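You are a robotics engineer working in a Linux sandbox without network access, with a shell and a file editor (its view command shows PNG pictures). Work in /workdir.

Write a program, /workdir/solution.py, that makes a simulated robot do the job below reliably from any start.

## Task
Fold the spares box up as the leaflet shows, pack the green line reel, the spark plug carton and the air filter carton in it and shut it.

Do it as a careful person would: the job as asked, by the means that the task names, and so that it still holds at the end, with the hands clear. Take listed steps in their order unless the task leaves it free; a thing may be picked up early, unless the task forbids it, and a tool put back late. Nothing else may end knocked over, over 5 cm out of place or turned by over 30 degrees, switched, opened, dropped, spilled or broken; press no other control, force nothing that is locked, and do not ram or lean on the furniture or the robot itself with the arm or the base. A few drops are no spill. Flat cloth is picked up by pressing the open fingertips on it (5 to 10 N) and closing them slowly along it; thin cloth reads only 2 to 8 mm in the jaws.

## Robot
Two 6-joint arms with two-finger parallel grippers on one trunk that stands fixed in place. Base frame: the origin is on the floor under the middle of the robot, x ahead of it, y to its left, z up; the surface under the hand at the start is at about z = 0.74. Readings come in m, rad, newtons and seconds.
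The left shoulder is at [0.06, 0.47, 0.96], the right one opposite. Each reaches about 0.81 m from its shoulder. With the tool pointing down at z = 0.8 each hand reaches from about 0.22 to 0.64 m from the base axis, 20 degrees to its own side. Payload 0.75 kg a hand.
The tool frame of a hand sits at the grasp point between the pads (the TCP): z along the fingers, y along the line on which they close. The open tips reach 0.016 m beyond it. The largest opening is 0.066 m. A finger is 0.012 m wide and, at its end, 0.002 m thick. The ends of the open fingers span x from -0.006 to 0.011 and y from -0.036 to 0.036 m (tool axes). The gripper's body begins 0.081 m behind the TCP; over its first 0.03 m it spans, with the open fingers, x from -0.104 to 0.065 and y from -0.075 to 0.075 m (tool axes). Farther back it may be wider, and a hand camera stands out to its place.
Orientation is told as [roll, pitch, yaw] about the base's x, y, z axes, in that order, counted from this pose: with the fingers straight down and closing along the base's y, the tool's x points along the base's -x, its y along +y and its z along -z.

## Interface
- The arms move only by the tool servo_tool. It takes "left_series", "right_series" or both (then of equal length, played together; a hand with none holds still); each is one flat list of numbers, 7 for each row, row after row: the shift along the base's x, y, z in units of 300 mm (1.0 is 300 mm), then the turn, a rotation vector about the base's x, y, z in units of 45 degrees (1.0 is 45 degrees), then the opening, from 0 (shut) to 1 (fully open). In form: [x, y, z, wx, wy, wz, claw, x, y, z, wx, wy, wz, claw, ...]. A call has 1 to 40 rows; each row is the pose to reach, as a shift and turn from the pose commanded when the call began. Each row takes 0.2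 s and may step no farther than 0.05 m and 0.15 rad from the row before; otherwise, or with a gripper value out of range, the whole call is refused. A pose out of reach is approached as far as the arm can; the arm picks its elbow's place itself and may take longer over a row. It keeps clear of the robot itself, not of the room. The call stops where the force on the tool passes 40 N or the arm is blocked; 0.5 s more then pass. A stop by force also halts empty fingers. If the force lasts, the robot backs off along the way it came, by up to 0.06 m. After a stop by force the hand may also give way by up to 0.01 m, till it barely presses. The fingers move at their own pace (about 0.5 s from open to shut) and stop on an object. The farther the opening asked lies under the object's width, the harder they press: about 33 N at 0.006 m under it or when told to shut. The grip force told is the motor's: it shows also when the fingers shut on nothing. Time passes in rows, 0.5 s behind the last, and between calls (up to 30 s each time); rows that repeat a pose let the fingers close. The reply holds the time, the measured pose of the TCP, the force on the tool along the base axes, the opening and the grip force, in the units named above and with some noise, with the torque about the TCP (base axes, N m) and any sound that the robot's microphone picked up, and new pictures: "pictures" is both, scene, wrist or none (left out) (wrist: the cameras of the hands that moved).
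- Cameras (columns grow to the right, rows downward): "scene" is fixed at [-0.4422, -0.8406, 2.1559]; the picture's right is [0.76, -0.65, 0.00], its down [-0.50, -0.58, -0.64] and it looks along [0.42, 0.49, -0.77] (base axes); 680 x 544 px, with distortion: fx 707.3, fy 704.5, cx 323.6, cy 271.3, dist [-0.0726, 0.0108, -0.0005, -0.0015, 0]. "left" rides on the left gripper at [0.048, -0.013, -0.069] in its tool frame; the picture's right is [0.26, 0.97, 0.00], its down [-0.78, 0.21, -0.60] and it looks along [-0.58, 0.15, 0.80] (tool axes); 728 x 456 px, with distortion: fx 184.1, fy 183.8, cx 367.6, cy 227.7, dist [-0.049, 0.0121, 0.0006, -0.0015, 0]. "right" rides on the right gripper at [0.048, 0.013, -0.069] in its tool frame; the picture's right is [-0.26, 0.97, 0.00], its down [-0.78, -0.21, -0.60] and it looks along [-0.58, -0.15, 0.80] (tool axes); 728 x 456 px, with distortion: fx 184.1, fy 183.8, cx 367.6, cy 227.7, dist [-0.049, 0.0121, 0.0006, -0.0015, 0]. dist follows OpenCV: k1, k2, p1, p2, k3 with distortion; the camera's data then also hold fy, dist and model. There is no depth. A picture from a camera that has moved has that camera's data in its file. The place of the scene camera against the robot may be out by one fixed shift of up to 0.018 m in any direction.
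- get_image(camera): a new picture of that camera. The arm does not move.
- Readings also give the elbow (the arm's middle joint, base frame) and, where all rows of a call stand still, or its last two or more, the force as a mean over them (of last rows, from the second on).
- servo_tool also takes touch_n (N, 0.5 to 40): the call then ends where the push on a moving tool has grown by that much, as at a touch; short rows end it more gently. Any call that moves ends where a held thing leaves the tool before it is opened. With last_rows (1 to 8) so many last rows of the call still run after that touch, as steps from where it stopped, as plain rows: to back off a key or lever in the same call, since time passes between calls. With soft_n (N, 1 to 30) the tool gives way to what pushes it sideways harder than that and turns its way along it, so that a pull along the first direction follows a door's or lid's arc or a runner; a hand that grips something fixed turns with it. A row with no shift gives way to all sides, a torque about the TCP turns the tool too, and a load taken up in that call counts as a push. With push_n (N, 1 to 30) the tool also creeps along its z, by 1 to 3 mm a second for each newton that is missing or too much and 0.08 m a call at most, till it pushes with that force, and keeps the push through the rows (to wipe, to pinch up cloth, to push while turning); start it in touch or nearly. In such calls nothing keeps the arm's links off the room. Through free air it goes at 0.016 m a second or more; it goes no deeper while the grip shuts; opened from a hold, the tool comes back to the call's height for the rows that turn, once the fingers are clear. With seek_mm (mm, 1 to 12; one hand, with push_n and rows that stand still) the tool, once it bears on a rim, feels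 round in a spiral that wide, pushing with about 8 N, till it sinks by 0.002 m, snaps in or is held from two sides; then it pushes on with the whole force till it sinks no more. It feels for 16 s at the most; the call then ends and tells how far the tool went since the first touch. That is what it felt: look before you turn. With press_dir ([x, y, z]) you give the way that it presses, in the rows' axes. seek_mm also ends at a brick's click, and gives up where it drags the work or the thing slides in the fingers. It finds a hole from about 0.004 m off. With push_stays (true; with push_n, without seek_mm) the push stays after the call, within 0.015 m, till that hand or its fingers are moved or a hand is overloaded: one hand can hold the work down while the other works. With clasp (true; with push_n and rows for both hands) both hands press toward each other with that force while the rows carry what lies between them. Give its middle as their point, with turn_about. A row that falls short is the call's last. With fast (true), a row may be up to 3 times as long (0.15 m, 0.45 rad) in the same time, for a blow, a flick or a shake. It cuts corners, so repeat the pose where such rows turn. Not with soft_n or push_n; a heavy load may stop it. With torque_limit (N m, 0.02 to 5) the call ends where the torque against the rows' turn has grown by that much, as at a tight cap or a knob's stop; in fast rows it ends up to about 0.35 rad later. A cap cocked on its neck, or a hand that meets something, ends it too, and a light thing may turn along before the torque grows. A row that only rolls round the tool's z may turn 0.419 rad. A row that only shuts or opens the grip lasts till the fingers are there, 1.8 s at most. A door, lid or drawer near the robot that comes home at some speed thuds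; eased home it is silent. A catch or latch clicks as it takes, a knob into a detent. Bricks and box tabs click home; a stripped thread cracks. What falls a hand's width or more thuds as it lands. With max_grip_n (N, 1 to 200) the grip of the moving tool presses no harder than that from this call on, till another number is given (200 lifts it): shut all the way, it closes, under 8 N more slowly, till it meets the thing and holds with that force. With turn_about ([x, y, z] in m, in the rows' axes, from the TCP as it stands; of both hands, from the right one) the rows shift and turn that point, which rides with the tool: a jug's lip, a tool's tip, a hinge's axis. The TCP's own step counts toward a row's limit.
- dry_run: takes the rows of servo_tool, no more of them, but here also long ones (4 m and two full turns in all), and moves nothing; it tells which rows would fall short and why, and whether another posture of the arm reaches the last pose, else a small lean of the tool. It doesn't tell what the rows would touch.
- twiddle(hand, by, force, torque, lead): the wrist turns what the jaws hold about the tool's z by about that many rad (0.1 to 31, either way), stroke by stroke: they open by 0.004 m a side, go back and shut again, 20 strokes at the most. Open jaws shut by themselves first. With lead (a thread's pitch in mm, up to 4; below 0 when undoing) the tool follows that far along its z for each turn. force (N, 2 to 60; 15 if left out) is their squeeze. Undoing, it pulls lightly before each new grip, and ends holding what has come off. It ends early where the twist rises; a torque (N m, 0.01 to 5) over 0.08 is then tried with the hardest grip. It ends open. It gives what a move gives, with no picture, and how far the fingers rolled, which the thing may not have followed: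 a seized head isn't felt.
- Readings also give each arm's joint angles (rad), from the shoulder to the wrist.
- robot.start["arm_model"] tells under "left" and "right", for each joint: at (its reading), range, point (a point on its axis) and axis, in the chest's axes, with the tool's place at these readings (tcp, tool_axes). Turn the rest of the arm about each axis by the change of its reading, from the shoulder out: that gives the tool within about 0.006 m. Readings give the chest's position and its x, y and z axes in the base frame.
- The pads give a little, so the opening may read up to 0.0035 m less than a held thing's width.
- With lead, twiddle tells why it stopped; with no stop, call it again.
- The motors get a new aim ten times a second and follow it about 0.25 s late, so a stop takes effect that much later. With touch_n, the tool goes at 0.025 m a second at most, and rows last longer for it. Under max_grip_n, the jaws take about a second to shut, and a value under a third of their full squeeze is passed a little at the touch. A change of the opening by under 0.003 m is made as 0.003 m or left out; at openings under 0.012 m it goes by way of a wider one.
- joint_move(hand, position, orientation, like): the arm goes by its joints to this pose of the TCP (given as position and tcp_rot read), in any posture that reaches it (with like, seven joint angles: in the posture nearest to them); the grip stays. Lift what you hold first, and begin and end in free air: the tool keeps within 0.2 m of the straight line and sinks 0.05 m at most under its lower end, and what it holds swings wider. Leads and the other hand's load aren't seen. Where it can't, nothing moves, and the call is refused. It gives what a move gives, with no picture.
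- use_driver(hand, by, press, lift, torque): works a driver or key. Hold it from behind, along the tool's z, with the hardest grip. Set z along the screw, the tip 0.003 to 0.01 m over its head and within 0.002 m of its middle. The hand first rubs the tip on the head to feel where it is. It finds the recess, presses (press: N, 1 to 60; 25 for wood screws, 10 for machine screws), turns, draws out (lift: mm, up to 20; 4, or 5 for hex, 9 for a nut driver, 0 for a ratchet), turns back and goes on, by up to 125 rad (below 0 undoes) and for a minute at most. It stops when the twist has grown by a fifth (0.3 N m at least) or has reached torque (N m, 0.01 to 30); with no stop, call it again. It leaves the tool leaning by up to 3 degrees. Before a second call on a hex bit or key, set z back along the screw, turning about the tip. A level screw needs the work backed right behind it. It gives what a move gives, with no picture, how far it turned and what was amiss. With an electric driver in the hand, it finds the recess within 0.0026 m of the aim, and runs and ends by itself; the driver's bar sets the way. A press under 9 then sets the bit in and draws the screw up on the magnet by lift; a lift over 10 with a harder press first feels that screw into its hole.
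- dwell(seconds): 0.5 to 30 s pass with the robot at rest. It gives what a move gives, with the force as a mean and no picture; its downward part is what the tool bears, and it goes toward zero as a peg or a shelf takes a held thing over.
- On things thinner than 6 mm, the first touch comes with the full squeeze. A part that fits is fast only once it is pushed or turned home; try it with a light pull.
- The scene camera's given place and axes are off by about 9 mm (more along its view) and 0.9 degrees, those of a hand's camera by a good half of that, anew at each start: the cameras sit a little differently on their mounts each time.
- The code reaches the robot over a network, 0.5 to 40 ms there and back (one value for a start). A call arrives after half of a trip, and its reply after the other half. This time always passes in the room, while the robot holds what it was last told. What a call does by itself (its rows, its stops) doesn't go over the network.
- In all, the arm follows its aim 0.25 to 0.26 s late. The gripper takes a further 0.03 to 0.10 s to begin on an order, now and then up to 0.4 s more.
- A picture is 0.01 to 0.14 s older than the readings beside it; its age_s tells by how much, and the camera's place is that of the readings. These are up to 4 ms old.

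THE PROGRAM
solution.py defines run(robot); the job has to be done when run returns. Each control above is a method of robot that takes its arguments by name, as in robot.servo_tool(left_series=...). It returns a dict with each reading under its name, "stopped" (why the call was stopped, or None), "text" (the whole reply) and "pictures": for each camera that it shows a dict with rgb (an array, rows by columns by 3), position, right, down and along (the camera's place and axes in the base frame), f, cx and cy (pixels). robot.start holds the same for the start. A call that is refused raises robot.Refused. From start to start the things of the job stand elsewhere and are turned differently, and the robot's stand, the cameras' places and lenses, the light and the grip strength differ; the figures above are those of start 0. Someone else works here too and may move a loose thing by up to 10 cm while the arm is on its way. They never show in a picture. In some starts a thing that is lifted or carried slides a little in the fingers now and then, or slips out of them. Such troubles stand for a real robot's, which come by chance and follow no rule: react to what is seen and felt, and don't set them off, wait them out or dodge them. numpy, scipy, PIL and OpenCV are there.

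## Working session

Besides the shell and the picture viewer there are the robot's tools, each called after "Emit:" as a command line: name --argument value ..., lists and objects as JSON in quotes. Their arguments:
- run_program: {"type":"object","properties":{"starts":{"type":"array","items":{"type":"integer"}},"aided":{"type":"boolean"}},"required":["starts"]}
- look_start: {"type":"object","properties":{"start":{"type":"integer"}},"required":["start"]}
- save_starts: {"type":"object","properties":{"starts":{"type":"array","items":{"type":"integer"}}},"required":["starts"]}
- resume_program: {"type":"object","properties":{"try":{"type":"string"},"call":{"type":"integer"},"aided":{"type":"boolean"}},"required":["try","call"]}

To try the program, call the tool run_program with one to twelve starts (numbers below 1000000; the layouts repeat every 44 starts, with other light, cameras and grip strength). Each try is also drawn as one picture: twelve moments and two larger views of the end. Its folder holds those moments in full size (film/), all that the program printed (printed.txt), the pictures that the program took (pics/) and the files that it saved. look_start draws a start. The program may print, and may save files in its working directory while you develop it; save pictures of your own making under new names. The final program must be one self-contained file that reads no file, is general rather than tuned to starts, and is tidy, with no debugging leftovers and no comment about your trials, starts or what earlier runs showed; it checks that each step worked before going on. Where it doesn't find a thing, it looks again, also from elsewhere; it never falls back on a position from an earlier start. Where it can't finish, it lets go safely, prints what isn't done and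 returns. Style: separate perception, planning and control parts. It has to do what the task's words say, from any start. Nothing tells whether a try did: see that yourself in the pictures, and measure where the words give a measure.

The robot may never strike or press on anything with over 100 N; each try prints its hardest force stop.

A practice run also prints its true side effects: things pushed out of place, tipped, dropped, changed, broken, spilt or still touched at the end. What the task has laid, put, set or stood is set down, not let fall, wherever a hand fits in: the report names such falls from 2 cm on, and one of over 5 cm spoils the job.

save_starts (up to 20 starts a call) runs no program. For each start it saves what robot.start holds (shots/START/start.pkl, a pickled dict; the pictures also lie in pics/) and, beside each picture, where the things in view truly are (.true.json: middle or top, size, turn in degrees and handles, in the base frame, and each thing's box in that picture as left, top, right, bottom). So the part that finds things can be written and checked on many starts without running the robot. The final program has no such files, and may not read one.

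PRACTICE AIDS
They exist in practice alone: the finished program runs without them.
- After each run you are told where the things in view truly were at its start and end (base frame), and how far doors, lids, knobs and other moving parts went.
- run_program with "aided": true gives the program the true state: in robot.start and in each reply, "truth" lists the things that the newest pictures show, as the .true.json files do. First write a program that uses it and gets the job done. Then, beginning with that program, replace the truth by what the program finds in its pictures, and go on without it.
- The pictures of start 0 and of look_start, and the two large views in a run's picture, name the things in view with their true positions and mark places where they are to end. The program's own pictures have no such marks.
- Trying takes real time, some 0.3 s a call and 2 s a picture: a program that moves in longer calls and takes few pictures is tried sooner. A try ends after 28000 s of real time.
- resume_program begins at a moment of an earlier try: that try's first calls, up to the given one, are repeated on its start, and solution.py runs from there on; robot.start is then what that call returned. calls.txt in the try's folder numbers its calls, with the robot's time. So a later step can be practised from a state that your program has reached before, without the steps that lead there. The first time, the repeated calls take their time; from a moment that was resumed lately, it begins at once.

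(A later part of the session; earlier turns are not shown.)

Emit:
run_program --starts '[4,14,20,2]' --aided true

```text
start 4: the program ran to its end; ended at 510 s after 336 calls; force stops 1, the hardest at 53 N; side effects: none; picture: runs/076_start4/film.png
truly, at the start (base frame, m): spares box middle [0.344, -0.099, 0.741], turned -167.0 degrees; green line reel middle [0.259, 0.156, 0.749], turned -105.0 degrees; spares box inside top [0.344, -0.101, 0.743], turned -167.0 degrees; spark plug carton middle [0.339, 0.193, 0.749], turned -78.0 degrees; air filter carton middle [0.423, 0.146, 0.748], turned -80.0 degrees; spares box inner wall middle [0.312, 0.043, 0.741], turned to 0.0 degrees (shut 90.0, open 0.0); spares box wall top middle [0.318, 0.018, 0.741], turned to -0.0 degrees (shut 90.0, open 0.0); spares box front wall middle [0.324, -0.007, 0.741], turned to -0.0 degrees (shut 90.0, open 0.0); spares box left front ear middle [0.425, 0.018, 0.741], turned to -0.0 degrees (shut 90.0, open 0.0); spares box right front ear middle [0.221, -0.028, 0.741], turned to -0.0 degrees (shut 90.0, open 0.0); spares box right side middle [0.242, -0.122, 0.741], turned to 0.0 degrees (shut 90.0, open 0.0); spares box right back ear middle [0.263, -0.213, 0.741], turned to 0.0 degrees (shut 90.0, open 0.0); spares box left side middle [0.446, -0.077, 0.741], turned to 0.0 degrees (shut 90.0, open 0.0); spares box back wall middle [0.364, -0.191, 0.741], turned to -0.0 degrees (shut 90.0, open 0.0); spares box right lid wing middle [0.293, -0.301, 0.741], turned to 0.0 degrees (shut 90.0, open 0.0); spares box left back ear middle [0.466, -0.168, 0.741], turned to 0.0 degrees (shut 90.0, open 0.0)
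truly, at the end (base frame, m): spares box middle [0.319, -0.012, 0.741], turned 179.0 degrees; green line reel middle [0.277, 0.25, 0.749], turned -105.0 degrees; spares box inside top [0.319, -0.013, 0.743], turned 179.0 degrees; spark plug carton middle [0.364, 0.249, 0.749], turned -77.0 degrees; air filter carton middle [0.365, 0.332, 0.748], turned -78.0 degrees; spares box wall top middle [0.32, 0.084, 0.78], turned to 89.3 degrees (shut 90.0, open 0.0); spares box inner wall middle [0.319, 0.062, 0.794], turned to 3.7 degrees (shut 90.0, open 0.0); spares box front wall middle [0.32, 0.073, 0.76], turned to 54.0 degrees (shut 90.0, open 0.0); spares box right front ear middle [0.264, 0.053, 0.767], turned to 98.0 degrees (shut 90.0, open 0.0); spares box left front ear middle [0.376, 0.052, 0.767], turned to 97.9 degrees (shut 90.0, open 0.0); spares box lid middle [0.317, -0.195, 0.741], turned to 0.0 degrees (shut 90.0, open 0.0); spares box lid flap middle [0.316, -0.279, 0.742], turned to 0.4 degrees (shut 90.0, open 0.0); spares box left lid wing middle [0.411, -0.199, 0.742], turned to 0.1 degrees (shut 90.0, open 0.0); spares box left back ear middle [0.404, -0.106, 0.763], turned to -5.1 degrees (shut 90.0, open 0.0); spares box right lid wing middle [0.223, -0.197, 0.742], turned to 0.1 degrees (shut 90.0, open 0.0); spares box back wall middle [0.318, -0.106, 0.741], turned to -0.0 degrees (shut 90.0, open 0.0)
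truly, parts that move: spares box inner wall turns from 90 (shut) to 0 (open) degrees: 0 at the start, -20.6 to 27.7 on the way, 3.7 at the end; spares box wall top turns from 90 (shut) to 0 (open) degrees: -0 at the start, -0.1 to 162.4 on the way, 89.3 at the end; spares box front wall turns from 90 (shut) to 0 (open) degrees: -0 at the start, -0 to 107.4 on the way, 54 at the end; spares box left front ear turns from 90 (shut) to 0 (open) degrees: -0 at the start, -19 to 167.9 on the way, 97.9 at the end; spares box right front ear turns from 90 (shut) to 0 (open) degrees: -0 at the start, -27.7 to 167.9 on the way, 98 at the end; spares box right side turns from 90 (shut) to 0 (open) degrees: 0 at the start, 0 to 146.1 on the way, 84.6 at the end; spares box right back ear turns from 90 (shut) to 0 (open) degrees: 0 at the start, -27.6 to 0 on the way, -10.1 at the end; spares box left side turns from 90 (shut) to 0 (open) degrees: 0 at the start, 0 to 143 on the way, 82.9 at the end
 0 err [10. -2.  5.]
120 far side@76 68s 0.333 -0.097 6 FFE=-5 FS=83 FBE=-5
136 drag to 0.380 0.010 0 err [  0. -10.   2.]
164 near side@120 70s 0.370 0.005 3 NFE=-11 NS=84 NBE=-11
184 far front ear@164 39s 0.370 0.005 2 FFE=86
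204 near front ear@184 39s 0.370 0.010 2 NFE=87
220 off [ 9. -6. -1.] top 3/9
229 off [ 4. -2.  1.] FS 85/66 NFE 85/166 inner 119/-9 top 60/152 FFE 87/166 NS 85/66
242 off [ 5. -6.  1.] inner 72/8 NFE 84/156 top 41/153 FFE 87/155 front 82/68
242 TROUBLE folding the front 0 the front sprang back fold:1686>check:1692
242 front@204 59s 0.368 0.013 0 inner=8 top=153 front=68 FFE=155 NFE=156 NS=66 FS=66
250 off [ 7. -5. -0.] inner 72/8 NFE 84/156 top 40/153 FFE 87/155 front 80/68
252 off [ 7. -6. -0.] FS 85/66 NFE 83/156 inner 72/8 top 40/153 FFE 87/155 front 79/68
258 off [11. -0. -1.] FS 85/66 NFE 83/156 inner 72/8 top 40/153 FFE 87/155 front 78/67
264 TROUBLE folding the front 1 the front wall is not pinched double fold:1684>roll_front:1748
264 front@246 24s 0.368 0.012 0 inner=-2 top=98 front=84 FFE=150 NFE=144 NS=92 FS=92
265 STOP withdraw:1509>lift:1437 stopped in row 1 (left hand): the force on the tool passed its limit at 53 N (the readings are from 
275 off [16. -1. -2.] inner 70/0 NFE 83/98 top 22/89 FFE 87/98 front 59/54
277 off [16. -3. -1.] inner 68/0 NFE 83/98 FFE 87/98 top 23/89
279 off [15. -3. -1.] NFE 83/98 inner 68/0 FFE 87/98 top 23/89
290 off [14. -0. -1.] inner 67/0 NFE 82/98 top 24/89 FFE 87/98
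290 drag to 0.345 0.010 6 err [ 2. -1. -6.]
292 off [12. -1. -1.] NFE 82/98 inner 66/0 FFE 87/98 top 24/89
298 off [ 8. -5. -1.] NFE 82/98 inner 67/0 FFE 87/98 top 25/89
304 TROUBLE folding the front 2 the front wall is not pinched double fold:1684>roll_front:1748
304 front@271 43s 0.333 -0.007 0 inner=19 front=74 FFE=121 NFE=123 NS=92 FS=92
315 off [ 9. -4. -1.] inner 72/4 NFE 82/98 top 43/89 FFE 87/98
317 off [ 9. -4. -1.] NFE 82/98 inner 72/4 FFE 87/98 top 43/89
323 off [ 8. -7. -1.] NFE 82/98 inner 72/4 FFE 87/98 top 43/89
329 TROUBLE folding the front 3 the front wall is not pinched double fold:1684>roll_front:1748
329 front@311 24s 0.326 -0.020 -1 inner=18 front=75 FFE=121 NFE=121 NS=92 FS=92
Not done (the front wall is not pinched double): folding the front, folding the far back ear, folding the near back ear, folding the far wing, folding the near wing, folding the flap, folding the back, packing the air filter carton, packing the green line reel, packing the spark plug carton, shutting the box
336 END t=509 pics=70

start 14: the program ran to its end; ended at 1402 s after 858 calls; force stops 0; side effects: none; picture: runs/076_start14/film.png
truly, at the start (base frame, m): spares box middle [0.477, -0.182, 0.741], turned -169.0 degrees; green line reel middle [0.391, 0.086, 0.749], turned -128.0 degrees; spares box inside top [0.477, -0.183, 0.743], turned -169.0 degrees; spark plug carton middle [0.504, 0.061, 0.749], turned -73.0 degrees; air filter carton middle [0.589, 0.062, 0.748], turned -61.0 degrees; spares box right front ear middle [0.356, -0.106, 0.741], turned to -0.0 degrees (shut 90.0, open 0.0); spares box right side middle [0.374, -0.202, 0.741], turned to 0.0 degrees (shut 90.0, open 0.0); spares box right back ear middle [0.392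, -0.293, 0.741], turned to 0.0 degrees (shut 90.0, open 0.0); spares box front wall middle [0.459, -0.089, 0.741], turned to -0.0 degrees (shut 90.0, open 0.0); spares box wall top middle [0.454, -0.064, 0.741], turned to -0.0 degrees (shut 90.0, open 0.0); spares box inner wall middle [0.449, -0.039, 0.741], turned to 0.0 degrees (shut 90.0, open 0.0); spares box back wall middle [0.495, -0.274, 0.741], turned to -0.0 degrees (shut 90.0, open 0.0); spares box right lid wing middle [0.42, -0.382, 0.741], turned to 0.0 degrees (shut 90.0, open 0.0); spares box left front ear middle [0.56, -0.067, 0.741], turned to -0.0 degrees (shut 90.0, open 0.0); spares box left side middle [0.579, -0.162, 0.741], turned to 0.0 degrees (shut 90.0, open 0.0); spares box lid middle [0.512, -0.362, 0.741], turned to -0.0 degrees (shut 90.0, open 0.0)
truly, at the end (base frame, m): spares box middle [0.411, -0.086, 0.741], turned 176.0 degrees; green line reel middle [0.376, 0.283, 0.749], turned -127.0 degrees; spares box inside top [0.411, -0.087, 0.743], turned 176.0 degrees; spark plug carton middle [0.304, 0.296, 0.749], turned -73.0 degrees; air filter carton middle [0.376, 0.137, 0.748], turned 150.0 degrees; spares box lid flap middle [0.401, -0.213, 0.914], turned to 62.1 degrees (shut 90.0, open 0.0); spares box lid middle [0.402, -0.207, 0.838], turned to 27.8 degrees (shut 90.0, open 0.0); spares box left lid wing middle [0.477, -0.198, 0.845], turned to 100.8 degrees (shut 90.0, open 0.0); spares box right lid wing middle [0.329, -0.186, 0.845], turned to 101.0 degrees (shut 90.0, open 0.0); spares box wall top middle [0.417, -0.017, 0.787], turned to 78.2 degrees (shut 90.0, open 0.0); spares box back wall middle [0.404, -0.173, 0.758], turned to 45.8 degrees (shut 90.0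, open 0.0); spares box front wall middle [0.417, -0.014, 0.764], turned to 89.5 degrees (shut 90.0, open 0.0); spares box left back ear middle [0.461, -0.157, 0.763], turned to 92.2 degrees (shut 90.0, open 0.0); spares box inner wall middle [0.416, -0.021, 0.766], turned to 100.7 degrees (shut 90.0, open 0.0); spares box right back ear middle [0.35, -0.147, 0.764], turned to 94.2 degrees (shut 90.0, open 0.0); spares box left side middle [0.492, -0.092, 0.764], turned to 91.6 degrees (shut 90.0, open 0.0)
truly, parts that move: spares box right front ear turns from 90 (shut) to 0 (open) degrees: -0 at the start, -23.9 to 151.1 on the way, 90 at the end; spares box right side turns from 90 (shut) to 0 (open) degrees: 0 at the start, 0 to 144.7 on the way, 89.4 at the end; spares box right back ear turns from 90 (shut) to 0 (open) degrees: 0 at the start, -23.8 to 161.9 on the way, 94.2 at the end; spares box front wall turns from 90 (shut) to 0 (open) degrees: -0 at the start, -0 to 90.7 on the way, 89.5 at the end; spares box wall top turns from 90 (shut) to 0 (open) degrees: -0 at the start, -0.1 to 79.9 on the way, 78.2 at the end; spares box inner wall turns from 90 (shut) to 0 (open) degrees: 0 at the start, 0 to 123.4 on the way, 100.7 at the end; spares box back wall turns from 90 (shut) to 0 (open) degrees: -0 at the start, -0.3 to 90.7 on the way, 45.8 at the end; spares box right lid wing turns from 90 (shut) to 0 (open) degrees: 0 at the start, 0 to 172 on the way, 101 at the end
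 [ 2. -1.  0.] inner 90/101 NFE 82/90 top 89/78
456 drag to 0.425 0.070 -2 err [ 0. -3.  2.]
458 off [ 3. -1.  0.] inner 90/101 top 89/78
464 off [-2. -0. -0.] inner 90/101 NFE 82/90
473 off [-1.  1. -0.] inner 90/101 NFE 82/90
484 off [ 1. -1. -0.] inner 90/101 top 90/78
484 far wing@425 94s 0.426 0.065 0 FW=101
486 off [ 1. -1. -0.] inner 90/101 top 90/78
492 off [ 2.  0. -1.] inner 90/101 top 90/78
501 off [ 2.  1. -0.] inner 90/101 top 90/78
512 off [ 1. -1. -0.] inner 90/101 NFE 82/90 top 91/78
512 near wing@484 53s 0.427 0.063 0 NW=101
514 off [ 1. -1. -0.] inner 90/101 top 91/78
520 off [ 3.  1. -0.] inner 90/101 top 91/78
529 off [ 2.  1. -0.] inner 90/101 top 91/78
539 off [ 2.  0. -0.] inner 90/101 NFE 83/90 top 92/78
539 flap@512 46s 0.424 0.064 1 flap=62
541 off [ 2. -0. -0.] inner 90/101 top 91/78 NFE 83/90
543 off [ 2. -0. -0.] inner 90/101 top 91/78 NFE 83/90
555 off [ 2. -0.  0.] inner 90/101 NFE 82/90 top 92/78
555 drag to 0.395 -0.100 0 err [18. 17. -5.]
557 off [ 1. -1.  0.] inner 90/101 top 92/78 NFE 82/90
563 off [3. 0. 1.] inner 90/101 top 92/78
580 off [ 2.  2. -1.] inner 90/101 top 93/78
580 back@539 78s 0.411 -0.086 -4 back=46 lid=28
583 off [ 2.  2. -1.] inner 90/101 FBE 98/92 top 93/78
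604 off [ 2.  2. -1.] inner 90/101 FBE 98/92 top 93/78
629 off [ 2.  1. -1.] inner 90/101 FBE 98/92 top 94/78
647 TROUBLE packing the air filter carton 0 the air filter carton is not in the box pack:1793
647 air filter car@580 112s 0.411 -0.086 -4 
656 off [ 1.  1. -1.] inner 90/101 FBE 99/92 top 94/78
678 off [ 1.  0. -1.] inner 94/101 FBE 99/92 top 96/78
700 off [ 1.  0. -1.] inner 94/101 FBE 99/92 top 96/78
719 TROUBLE packing the air filter carton 1 the air filter carton is not in the box pack:1793
719 air filter car@653 113s 0.411 -0.086 -4 
728 off [ 2.  0. -1.] FBE 99/92 top 97/78
748 off [ 2.  0. -0.] FBE 99/92 top 97/78
768 off [ 1.  0. -1.] FBE 99/92 top 97/78
782 TROUBLE packing the air filter carton 2 the air filter carton is not in the box pack:1793
782 air filter car@725 79s 0.411 -0.086 -4 
791 off [ 1.  0. -1.] FBE 99/92 top 97/78
813 off [ 1.  0. -1.] FBE 100/92 top 97/78
833 off [ 1.  0. -1.] FBE 100/92 top 97/78
852 TROUBLE packing the air filter carton 3 the air filter carton is not in the box pack:1793
852 air filter car@788 115s 0.411 -0.086 -4 
Not done (the air filter carton is not in the box): packing the air filter carton, packing the green line reel, packing the spark plug carton, shutting the box
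858 END t=1401 pics=180

start 20: the program ran to its end; ended at 194 s after 146 calls; force stops 4, the hardest at 53 N; side effects: none; picture: runs/076_start20/film.png
truly, at the start (base frame, m): spares box middle [0.385, -0.232, 0.741], turned 158.0 degrees; green line reel middle [0.299, 0.049, 0.749], turned -89.0 degrees; spares box inside top [0.384, -0.234, 0.743], turned 158.0 degrees; spark plug carton middle [0.364, 0.062, 0.749], turned -61.0 degrees; air filter carton middle [0.442, 0.073, 0.748], turned -85.0 degrees; spares box right side middle [0.288, -0.194, 0.741], turned to 0.0 degrees (shut 90.0, open 0.0); spares box back wall middle [0.35, -0.32, 0.741], turned to -0.0 degrees (shut 90.0, open 0.0); spares box front wall middle [0.42, -0.144, 0.741], turned to -0.0 degrees (shut 90.0, open 0.0); spares box right back ear middle [0.254, -0.281, 0.741], turned to 0.0 degrees (shut 90.0, open 0.0); spares box right front ear middle [0.324, -0.104, 0.741], turned to -0.0 degrees (shut 90.0, open 0.0); spares box wall top middle [0.429, -0.12, 0.741], turned to -0.0 degrees (shut 90.0, open 0.0); spares box left side middle [0.482, -0.27, 0.741], turned to 0.0 degrees (shut 90.0, open 0.0); spares box inner wall middle [0.439, -0.097, 0.741], turned to 0.0 degrees (shut 90.0, open 0.0); spares box left back ear middle [0.447, -0.357, 0.741], turned to 0.0 degrees (shut 90.0, open 0.0); spares box left front ear middle [0.517, -0.18, 0.741], turned to -0.0 degrees (shut 90.0, open 0.0); spares box lid middle [0.317, -0.402, 0.741], turned to -0.0 degrees (shut 90.0, open 0.0)
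truly, at the end (base frame, m): spares box middle [0.388, -0.235, 0.742], turned 161.0 degrees; green line reel middle [0.449, 0.256, 0.749], turned -59.0 degrees; spares box inside top [0.388, -0.236, 0.743], turned 161.0 degrees; spark plug carton middle [0.288, 0.256, 0.749], turned -60.0 degrees; air filter carton middle [0.377, 0.257, 0.748], turned -84.0 degrees; spares box back wall middle [0.357, -0.324, 0.741], turned to -0.0 degrees (shut 90.0, open 0.0); spares box left back ear middle [0.456, -0.357, 0.742], turned to 0.0 degrees (shut 90.0, open 0.0); spares box left side middle [0.487, -0.268, 0.742], turned to 0.0 degrees (shut 90.0, open 0.0); spares box right back ear middle [0.259, -0.289, 0.742], turned to 0.0 degrees (shut 90.0, open 0.0); spares box right side middle [0.29, -0.201, 0.742], turned to 0.0 degrees (shut 90.0, open 0.0); spares box lid middle [0.329, -0.408, 0.741], turned to 0.0 degrees (shut 90.0, open 0.0); spares box front wall middle [0.419, -0.145, 0.742], turned to -0.0 degrees (shut 90.0, open 0.0); spares box left lid wing middle [0.416, -0.441, 0.742], turned to 0.2 degrees (shut 90.0, open 0.0); spares box left front ear middle [0.518, -0.177, 0.742], turned to 0.0 degrees (shut 90.0, open 0.0); spares box wall top middle [0.427, -0.121, 0.742], turned to -0.0 degrees (shut 90.0, open 0.0); spares box right lid wing middle [0.239, -0.38, 0.742], turned to 0.2 degrees (shut 90.0, open 0.0)
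truly, parts that move: spares box right side turns from 90 (shut) to 0 (open) degrees: 0 at the start, 0 to 0 on the way, 0 at the end; spares box back wall turns from 90 (shut) to 0 (open) degrees: -0 at the start, -0 to -0 on the way, -0 at the end; spares box front wall turns from 90 (shut) to 0 (open) degrees: -0 at the start, -0 to -0 on the way, -0 at the end; spares box right back ear turns from 90 (shut) to 0 (open) degrees: 0 at the start, 0 to 0 on the way, 0 at the end; spares box right front ear turns from 90 (shut) to 0 (open) degrees: -0 at the start, -0 to -0 on the way, 0 at the end; spares box wall top turns from 90 (shut) to 0 (open) degrees: -0 at the start, -0 to -0 on the way, -0 at the end; spares box left side turns from 90 (shut) to 0 (open) degrees: 0 at the start, 0 to 0 on the way, 0 at the end; spares box inner wall turns from 90 (shut) to 0 (open) degrees: 0 at the start, 0 to 0.1 on the way, 0 at the end
10 finding the bo@0 7s 0.385 -0.232 -22 
73 making room fo@10 95s 0.385 -0.232 -22 
80 STOP drag:1899>drag:1650 stopped in row 5 (right hand): the force on the tool passed its limit at 48 N (the readings are from
80 TROUBLE folding the far side 0 stopped in row 5 (right hand): the force on the tool passed its limit at 48 N (the readings are from after the stop); the commanded pose is now the measured one fold:1679>drag:1899>drag:1650>move:1377>call:1340
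80 far side@73 10s 0.387 -0.232 -22 
99 STOP drag:1899>drag:1650 stopped in row 3 (right hand): the force on the tool passed its limit at 53 N (the readings are from
99 TROUBLE folding the far side 1 stopped in row 3 (right hand): the force on the tool passed its limit at 53 N (the readings are from after the stop); the commanded pose is now the measured one fold:1679>drag:1899>drag:1650>move:1377>call:1340
99 far side@88 12s 0.388 -0.231 -21 
119 STOP drag:1899>drag:1651 stopped in row 3 (right hand): the force on the tool passed its limit at 42 N (the readings are from
119 TROUBLE folding the far side 2 stopped in row 3 (right hand): the force on the tool passed its limit at 42 N (the readings are from after the stop); the commanded pose is now the measured one fold:1679>drag:1899>drag:1651>move:1377>call:1340
119 far side@107 14s 0.389 -0.229 -20 
138 STOP drag:1899>drag:1650 stopped in row 2 (right hand): the force on the tool passed its limit at 45 N (the readings are from
138 TROUBLE folding the far side 3 stopped in row 2 (right hand): the force on the tool passed its limit at 45 N (the readings are from after the stop); the commanded pose is now the measured one fold:1679>drag:1899>drag:1650>move:1377>call:1340
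138 far side@127 12s 0.389 -0.233 -19 
Not done (stopped in row 2 (right hand): the force on the tool passed its limit at 45 N (the readings are from after the stop); the commanded pose is now the measured one): folding the far side, folding the near side, folding the far front ear, folding the near front ear, folding the front, folding the far back ear, folding the near back ear, folding the far wing, folding the near wing, folding the flap, folding the back, packing the air filter carton, packing the green line reel, packing the spark plug carton, shutting the box
146 END t=194 pics=33

start 2: the program ran to its end; ended at 650 s after 398 calls; force stops 0; side effects: none; picture: runs/076_start2/film.png
truly, at the start (base frame, m): spares box middle [0.462, -0.161, 0.741], turned -167.0 degrees; green line reel middle [0.348, 0.187, 0.749], turned -109.0 degrees; spares box inside top [0.462, -0.163, 0.743], turned -167.0 degrees; spark plug carton middle [0.457, 0.196, 0.749], turned -71.0 degrees; air filter carton middle [0.529, 0.2, 0.748], turned -83.0 degrees; spares box inner wall middle [0.43, -0.019, 0.741], turned to 0.0 degrees (shut 90.0, open 0.0); spares box wall top middle [0.435, -0.044, 0.741], turned to -0.0 degrees (shut 90.0, open 0.0); spares box right front ear middle [0.339, -0.09, 0.741], turned to -0.0 degrees (shut 90.0, open 0.0); spares box front wall middle [0.441, -0.069, 0.741], turned to -0.0 degrees (shut 90.0, open 0.0); spares box right side middle [0.36, -0.184, 0.741], turned to 0.0 degrees (shut 90.0, open 0.0); spares box left front ear middle [0.542, -0.044, 0.741], turned to -0.0 degrees (shut 90.0, open 0.0); spares box right back ear middle [0.381, -0.275, 0.741], turned to 0.0 degrees (shut 90.0, open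 0.0); spares box back wall middle [0.482, -0.253, 0.741], turned to -0.0 degrees (shut 90.0, open 0.0); spares box left side middle [0.563, -0.139, 0.741], turned to 0.0 degrees (shut 90.0, open 0.0); spares box right lid wing middle [0.41, -0.364, 0.741], turned to 0.0 degrees (shut 90.0, open 0.0)
truly, at the end (base frame, m): spares box middle [0.353, 0.004, 0.741], turned -174.0 degrees; green line reel middle [0.318, 0.254, 0.749], turned -113.0 degrees; spares box inside top [0.354, 0.003, 0.743], turned -174.0 degrees; spark plug carton middle [0.407, 0.254, 0.749], turned -71.0 degrees; air filter carton middle [0.498, 0.254, 0.748], turned -86.0 degrees; spares box wall top middle [0.346, 0.072, 0.787], turned to 80.0 degrees (shut 90.0, open 0.0); spares box lid middle [0.372, -0.178, 0.742], turned to -0.0 degrees (shut 90.0, open 0.0); spares box lid flap middle [0.381, -0.262, 0.742], turned to 0.5 degrees (shut 90.0, open 0.0); spares box front wall middle [0.346, 0.076, 0.764], turned to 89.5 degrees (shut 90.0, open 0.0); spares box inner wall middle [0.347, 0.069, 0.766], turned to 99.0 degrees (shut 90.0, open 0.0); spares box right lid wing middle [0.279, -0.191, 0.742], turned to 0.1 degrees (shut 90.0, open 0.0); spares box right front ear middle [0.294, 0.067, 0.764], turned to 89.6 degrees (shut 90.0, open 0.0); spares box left lid wing middle [0.466, -0.171, 0.742], turned to 0.1 degrees (shut 90.0, open 0.0); spares box back wall middle [0.363, -0.09, 0.742], turned to 0.0 degrees (shut 90.0, open 0.0); spares box right back ear middle [0.304, -0.068, 0.764], turned to 94.4 degrees (shut 90.0, open 0.0); spares box left back ear middle [0.415, -0.057, 0.763], turned to 92.6 degrees (shut 90.0, open 0.0)
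truly, parts that move: spares box inner wall turns from 90 (shut) to 0 (open) degrees: 0 at the start, -0.1 to 121.3 on the way, 99 at the end; spares box wall top turns from 90 (shut) to 0 (open) degrees: -0 at the start, -0.1 to 81.6 on the way, 80 at the end; spares box right front ear turns from 90 (shut) to 0 (open) degrees: -0 at the start, -23.4 to 148.9 on the way, 89.6 at the end; spares box front wall turns from 90 (shut) to 0 (open) degrees: -0 at the start, -0 to 90.6 on the way, 89.5 at the end; spares box right side turns from 90 (shut) to 0 (open) degrees: 0 at the start, 0 to 144.5 on the way, 89.8 at the end; spares box left front ear turns from 90 (shut) to 0 (open) degrees: -0 at the start, -11.3 to 147.5 on the way, 89.6 at the end; spares box right back ear turns from 90 (shut) to 0 (open) degrees: 0 at the start, -23.4 to 161.6 on the way, 94.4 at the end; spares box back wall turns from 90 (shut) to 0 (open) degrees: -0 at the start, -0.7 to 0.1 on the way, 0 at the end
10 finding the bo@0 7s 0.462 -0.161 13 
101 making room fo@10 136s 0.462 -0.161 13 
115 drag to 0.390 -0.060 0 err [ 21. -28.   3.]
144 far side@101 72s 0.405 -0.084 3 FS=81
158 drag to 0.390 0.010 8 err [  9. -12.   0.]
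187 near side@144 71s 0.392 0.000 9 NFE=-9 NS=84 NBE=-9
207 far front ear@187 40s 0.390 0.001 10 FFE=85
227 near front ear@207 40s 0.391 0.004 10 NFE=86
244 off [ 8. -5. -1.] front 5/0 inner 23/34
246 off [ 8. -5. -1.] inner 23/34
255 off [2. 1. 2.] FS 82/88
261 heard click, click
270 off [ 6. -5. -0.] inner 90/99 top 90/80
270 front@227 67s 0.390 -0.004 8 inner=99 top=80 NFE=90 front=89 NS=89 FFE=90 FS=89
272 off [ 6. -4. -1.] inner 90/99 FS 83/89 top 90/80
274 off [ 5. -4. -1.] inner 90/99 top 90/80
286 off [ 7. -3. -1.] inner 90/99 top 90/80
286 drag to 0.345 0.010 6 err [12. -1. -1.]
288 off [ 7. -3. -1.] inner 90/99 top 89/80
294 off [ 4. -3. -1.] inner 90/99 top 89/80
307 off [ 5. -3. -0.] inner 90/99 top 90/80
307 far back ear@270 62s 0.351 0.010 5 FS=92 FBE=93
309 off [ 6. -4. -0.] inner 90/99 top 89/80
315 off [ 6. -1. -1.] inner 90/99 top 89/80
327 off [ 6. -5. -1.] inner 90/99 NBE 3/94 top 90/80
327 TROUBLE folding the near back ear 0 the near back ear sprang back fold:1686>check:1692
327 near back ear@307 43s 0.351 0.008 6 NBE=94
335 off [ 7. -5. -1.] inner 90/99 NBE 4/94 top 90/80
337 off [ 7. -4. -1.] inner 90/99 NBE 4/94 top 89/80
343 off [ 7. -2. -1.] inner 90/99 NBE 4/94 top 89/80
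345 TROUBLE folding the near back ear 1 an ear is not between the fingers fold:1684>swing_ear:1730
345 near back ear@331 19s 0.351 0.007 6 
356 off [ 7. -5. -1.] inner 90/99 NFE 83/90 NBE 3/94 top 90/80
358 off [ 7. -5. -1.] inner 90/99 NFE 83/90 NBE 3/94 top 89/80
364 off [ 6. -1. -1.] inner 90/99 NBE 3/94 top 89/80
368 TROUBLE folding the near back ear 2 an ear is not between the fingers fold:1684>swing_ear:1730
368 near back ear@352 21s 0.353 0.005 6 
379 off [ 6. -4. -1.] inner 90/99 NFE 83/90 NBE 3/94 top 89/80
381 off [ 6. -4. -1.] inner 90/99 NFE 83/90 NBE 3/94 top 88/80
387 off [ 7. -1. -1.] inner 90/99 NBE 3/94 top 88/80
391 TROUBLE folding the near back ear 3 an ear is not between the fingers fold:1684>swing_ear:1730
391 near back ear@375 21s 0.353 0.004 6 
Not done (an ear is not between the fingers): folding the near back ear, folding the far wing, folding the near wing, folding the flap, folding the back, packing the air filter carton, packing the green line reel, packing the spark plug carton, shutting the box
398 END t=650 pics=85
```

```bash
cd /workdir && wc -l p/*.py dev/*.py && cat /tmp/mockA.txt /tmp/mockB.txt | cut -c1-220 | head -100
```

```text
   274 p/1_models.py
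   454 p/2_perception.py
   518 p/3_planning.py
   213 p/4_control.py
   364 p/5_job.py
   114 dev/aid.py
     7 dev/force_ok.py
   102 dev/mock.py
     9 dev/split.py
  2055 total
0 cpu 32 sim 688 s pics 101 calls 321 plug(0.38 0.29) line(0.29 0.29) filter(0.34 0.37) drag(far side 0.335 -0.070 -2) drag(near side 0.375 0.050 6) drag(far back ear 0.325 -0.000 12) filter(0.29 0.02) line(0.30 -0.03) p
    folding the near side        left body-card       -1.0 fold:223
    folding the near side        left body-card        1.2 flick:248
    folding the near side        left body-card       -1.0 flick:252
    folding the near side        left body-card       -0.4 bend:261
    folding the front            left finger-card     -1.7 roll_front:284
    folding the far wing         left body-card      -13.4 fold:223
    folding the far wing         left body-card      -17.3 flick:248
    folding the far wing         left body-card      -17.3 flick:252
    folding the far wing         left body-card      -16.1 bend:261
    folding the far wing         left body-card       -5.8 
    folding the near wing        left body-card      -17.7 fold:223
    folding the near wing        left body-card      -16.6 flick:248
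    folding the near wing        left body-card      -17.7 flick:252
    folding the near wing        left body-card      -16.9 bend:261
    folding the near wing        left body-card       -8.0 
    folding the flap             left body-card       -8.1 fold:223
    folding the flap             left body-card      -10.2 flick:248
    folding the flap             left body-card      -10.2 flick:252
    folding the flap             left body-card       -9.9 bend:261
    folding the flap             left body-card       -0.8 
    folding the back             right body-card     -12.5 raise_back:317
    folding the back             right body-card     -15.9 raise_back:318
    folding the back             right body-card     -13.9 raise_back:320
    packing the green line reel  turn                 -0.2 pack:327
    shutting the box             right body-card     -23.1 shut:346
    shutting the box             right body-card     -28.4 shut:349
    shutting the box             right body-card     -30.6 shut:352
    shutting the box             right body-card     -29.0 shut:355
    shutting the box             right body-card      -5.3 shut:357
    shutting the box             right finger-card   -15.4 shut:357
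2 cpu 59 sim 665 s pics 97 calls 311 filter(0.39 0.26) plug(0.48 0.25) line(0.30 0.25) drag(far side 0.390 -0.060 0) drag(far front ear 0.345 0.010 6) filter(0.31 0.03) line(0.32 -0.02) plug(0.38 0.01)
    folding the near side        left body-card       -9.3 fold:223
    folding the near side        left body-card       -4.0 flick:248
    folding the near side        left body-card       -9.3 flick:252
    folding the near side        left body-card       -7.7 bend:261
    folding the near side        left body-card        1.9 
    folding the front            left finger-card     -1.7 roll_front:284
    folding the far wing         left body-card      -10.8 fold:223
    folding the far wing         left body-card      -14.9 flick:248
    folding the far wing         left body-card      -14.9 flick:252
    folding the far wing         left body-card      -14.3 bend:261
    folding the far wing         left body-card       -5.5 
    folding the near wing        left body-card      -16.0 fold:223
    folding the near wing        left body-card      -15.5 flick:248
    folding the near wing        left body-card      -16.0 flick:252
    folding the near wing        left body-card      -15.6 bend:261
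    folding the near wing        left body-card       -8.0 
    folding the flap             left body-card       -9.5 fold:223
    folding the flap             left body-card      -11.2 flick:248
    folding the flap             left body-card      -11.2 flick:252
    folding the flap             left body-card      -11.2 bend:261
    folding the flap             left body-card       -1.2 
    folding the back             right body-card     -12.5 raise_back:317
    folding the back             right body-card     -15.5 raise_back:318
    folding the back             right body-card     -13.9 raise_back:320
    shutting the box             right body-card     -22.9 shut:346
    shutting the box             right body-card     -29.0 shut:349
    shutting the box             right body-card     -30.9 shut:352
    shutting the box             right body-card     -29.6 shut:355
    shutting the box             right body-card      -4.6 shut:357
    shutting the box             right finger-card   -16.4 shut:357
4 cpu 41 sim 699 s pics 105 calls 331 plug(0.38 0.25) line(0.29 0.25) filter(0.38 0.34) drag(far side 0.325 -0.100 0) drag(near side 0.380 -0.080 0) drag(far front ear 0.350 0.010 -2) drag(near wing 0.335 0.030 14) filte
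    folding the near side        left body-card      -10.1 fold:223
    folding the near side        left body-card       -4.4 flick:248
    folding the near side        left body-card      -10.1 flick:252
    folding the near side        left body-card       -8.5 bend:261
    folding the near side        left body-card       -0.5 
    folding the front            left finger-card     -1.7 roll_front:284
    folding the far wing         left body-card      -11.2 fold:223
    folding the far wing         left body-card      -12.6 flick:248
    folding the far wing         left body-card      -12.6 flick:252
    folding the far wing         left body-card      -11.6 bend:261
    folding the far wing         left body-card       -5.0 
    folding the near wing        left body-card      -16.3 fold:223
    folding the near wing        left body-card      -15.1 flick:248
    folding the near wing        left body-card      -16.3 flick:252
    folding the near wing        left body-card      -15.2 bend:261
    folding the near wing        left body-card       -2.7 
    folding the flap             left body-card       -7.4 fold:223
    folding the flap             left body-card       -8.6 flick:248
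    folding the flap             left body-card       -8.6 flick:252
    folding the flap             left body-card       -8.5 bend:261
    folding the flap             left body-card        1.0 
    folding the back             right body-card     -12.5 raise_back:317
    folding the back             right body-card     -15.9 raise_back:318
    folding the back             right body-card     -13.9 raise_back:320
    packing the green line reel  turn                 -4.0 pack:327
    shutting the box             right body-card     -23.4 shut:346
    shutting the box             right body-card     -27.6 shut:349
    shutting the box             right body-card     -30.3 shut:352
    shutting the box             right body-card     -28.9 shut:355
    shutting the box             right body-card      -6.0 shut:357
    shutting the box             right finger-card   -14.8 shut:357
6 cpu 35 sim 669 s pics 97 calls 311 plug(0.38 0.25) line(0.29 0.25) filter(0.47 0.25) drag(far side 0.360 -0.070 12) drag(far front ear 0.345 0.010 6) filter(0.31 0.03) line(0.32 -0.02) plug(0.38 0.01)
    folding the near side        left body-card      -11.2 fold:223
    folding the near side        left body-card       -4.9 flick:248
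    folding the near side        left body-card      -11.2 flick:252
    folding the near side        left body-card       -9.2 bend:261
    folding the front            left finger-card     -1.7 roll_front:284
```

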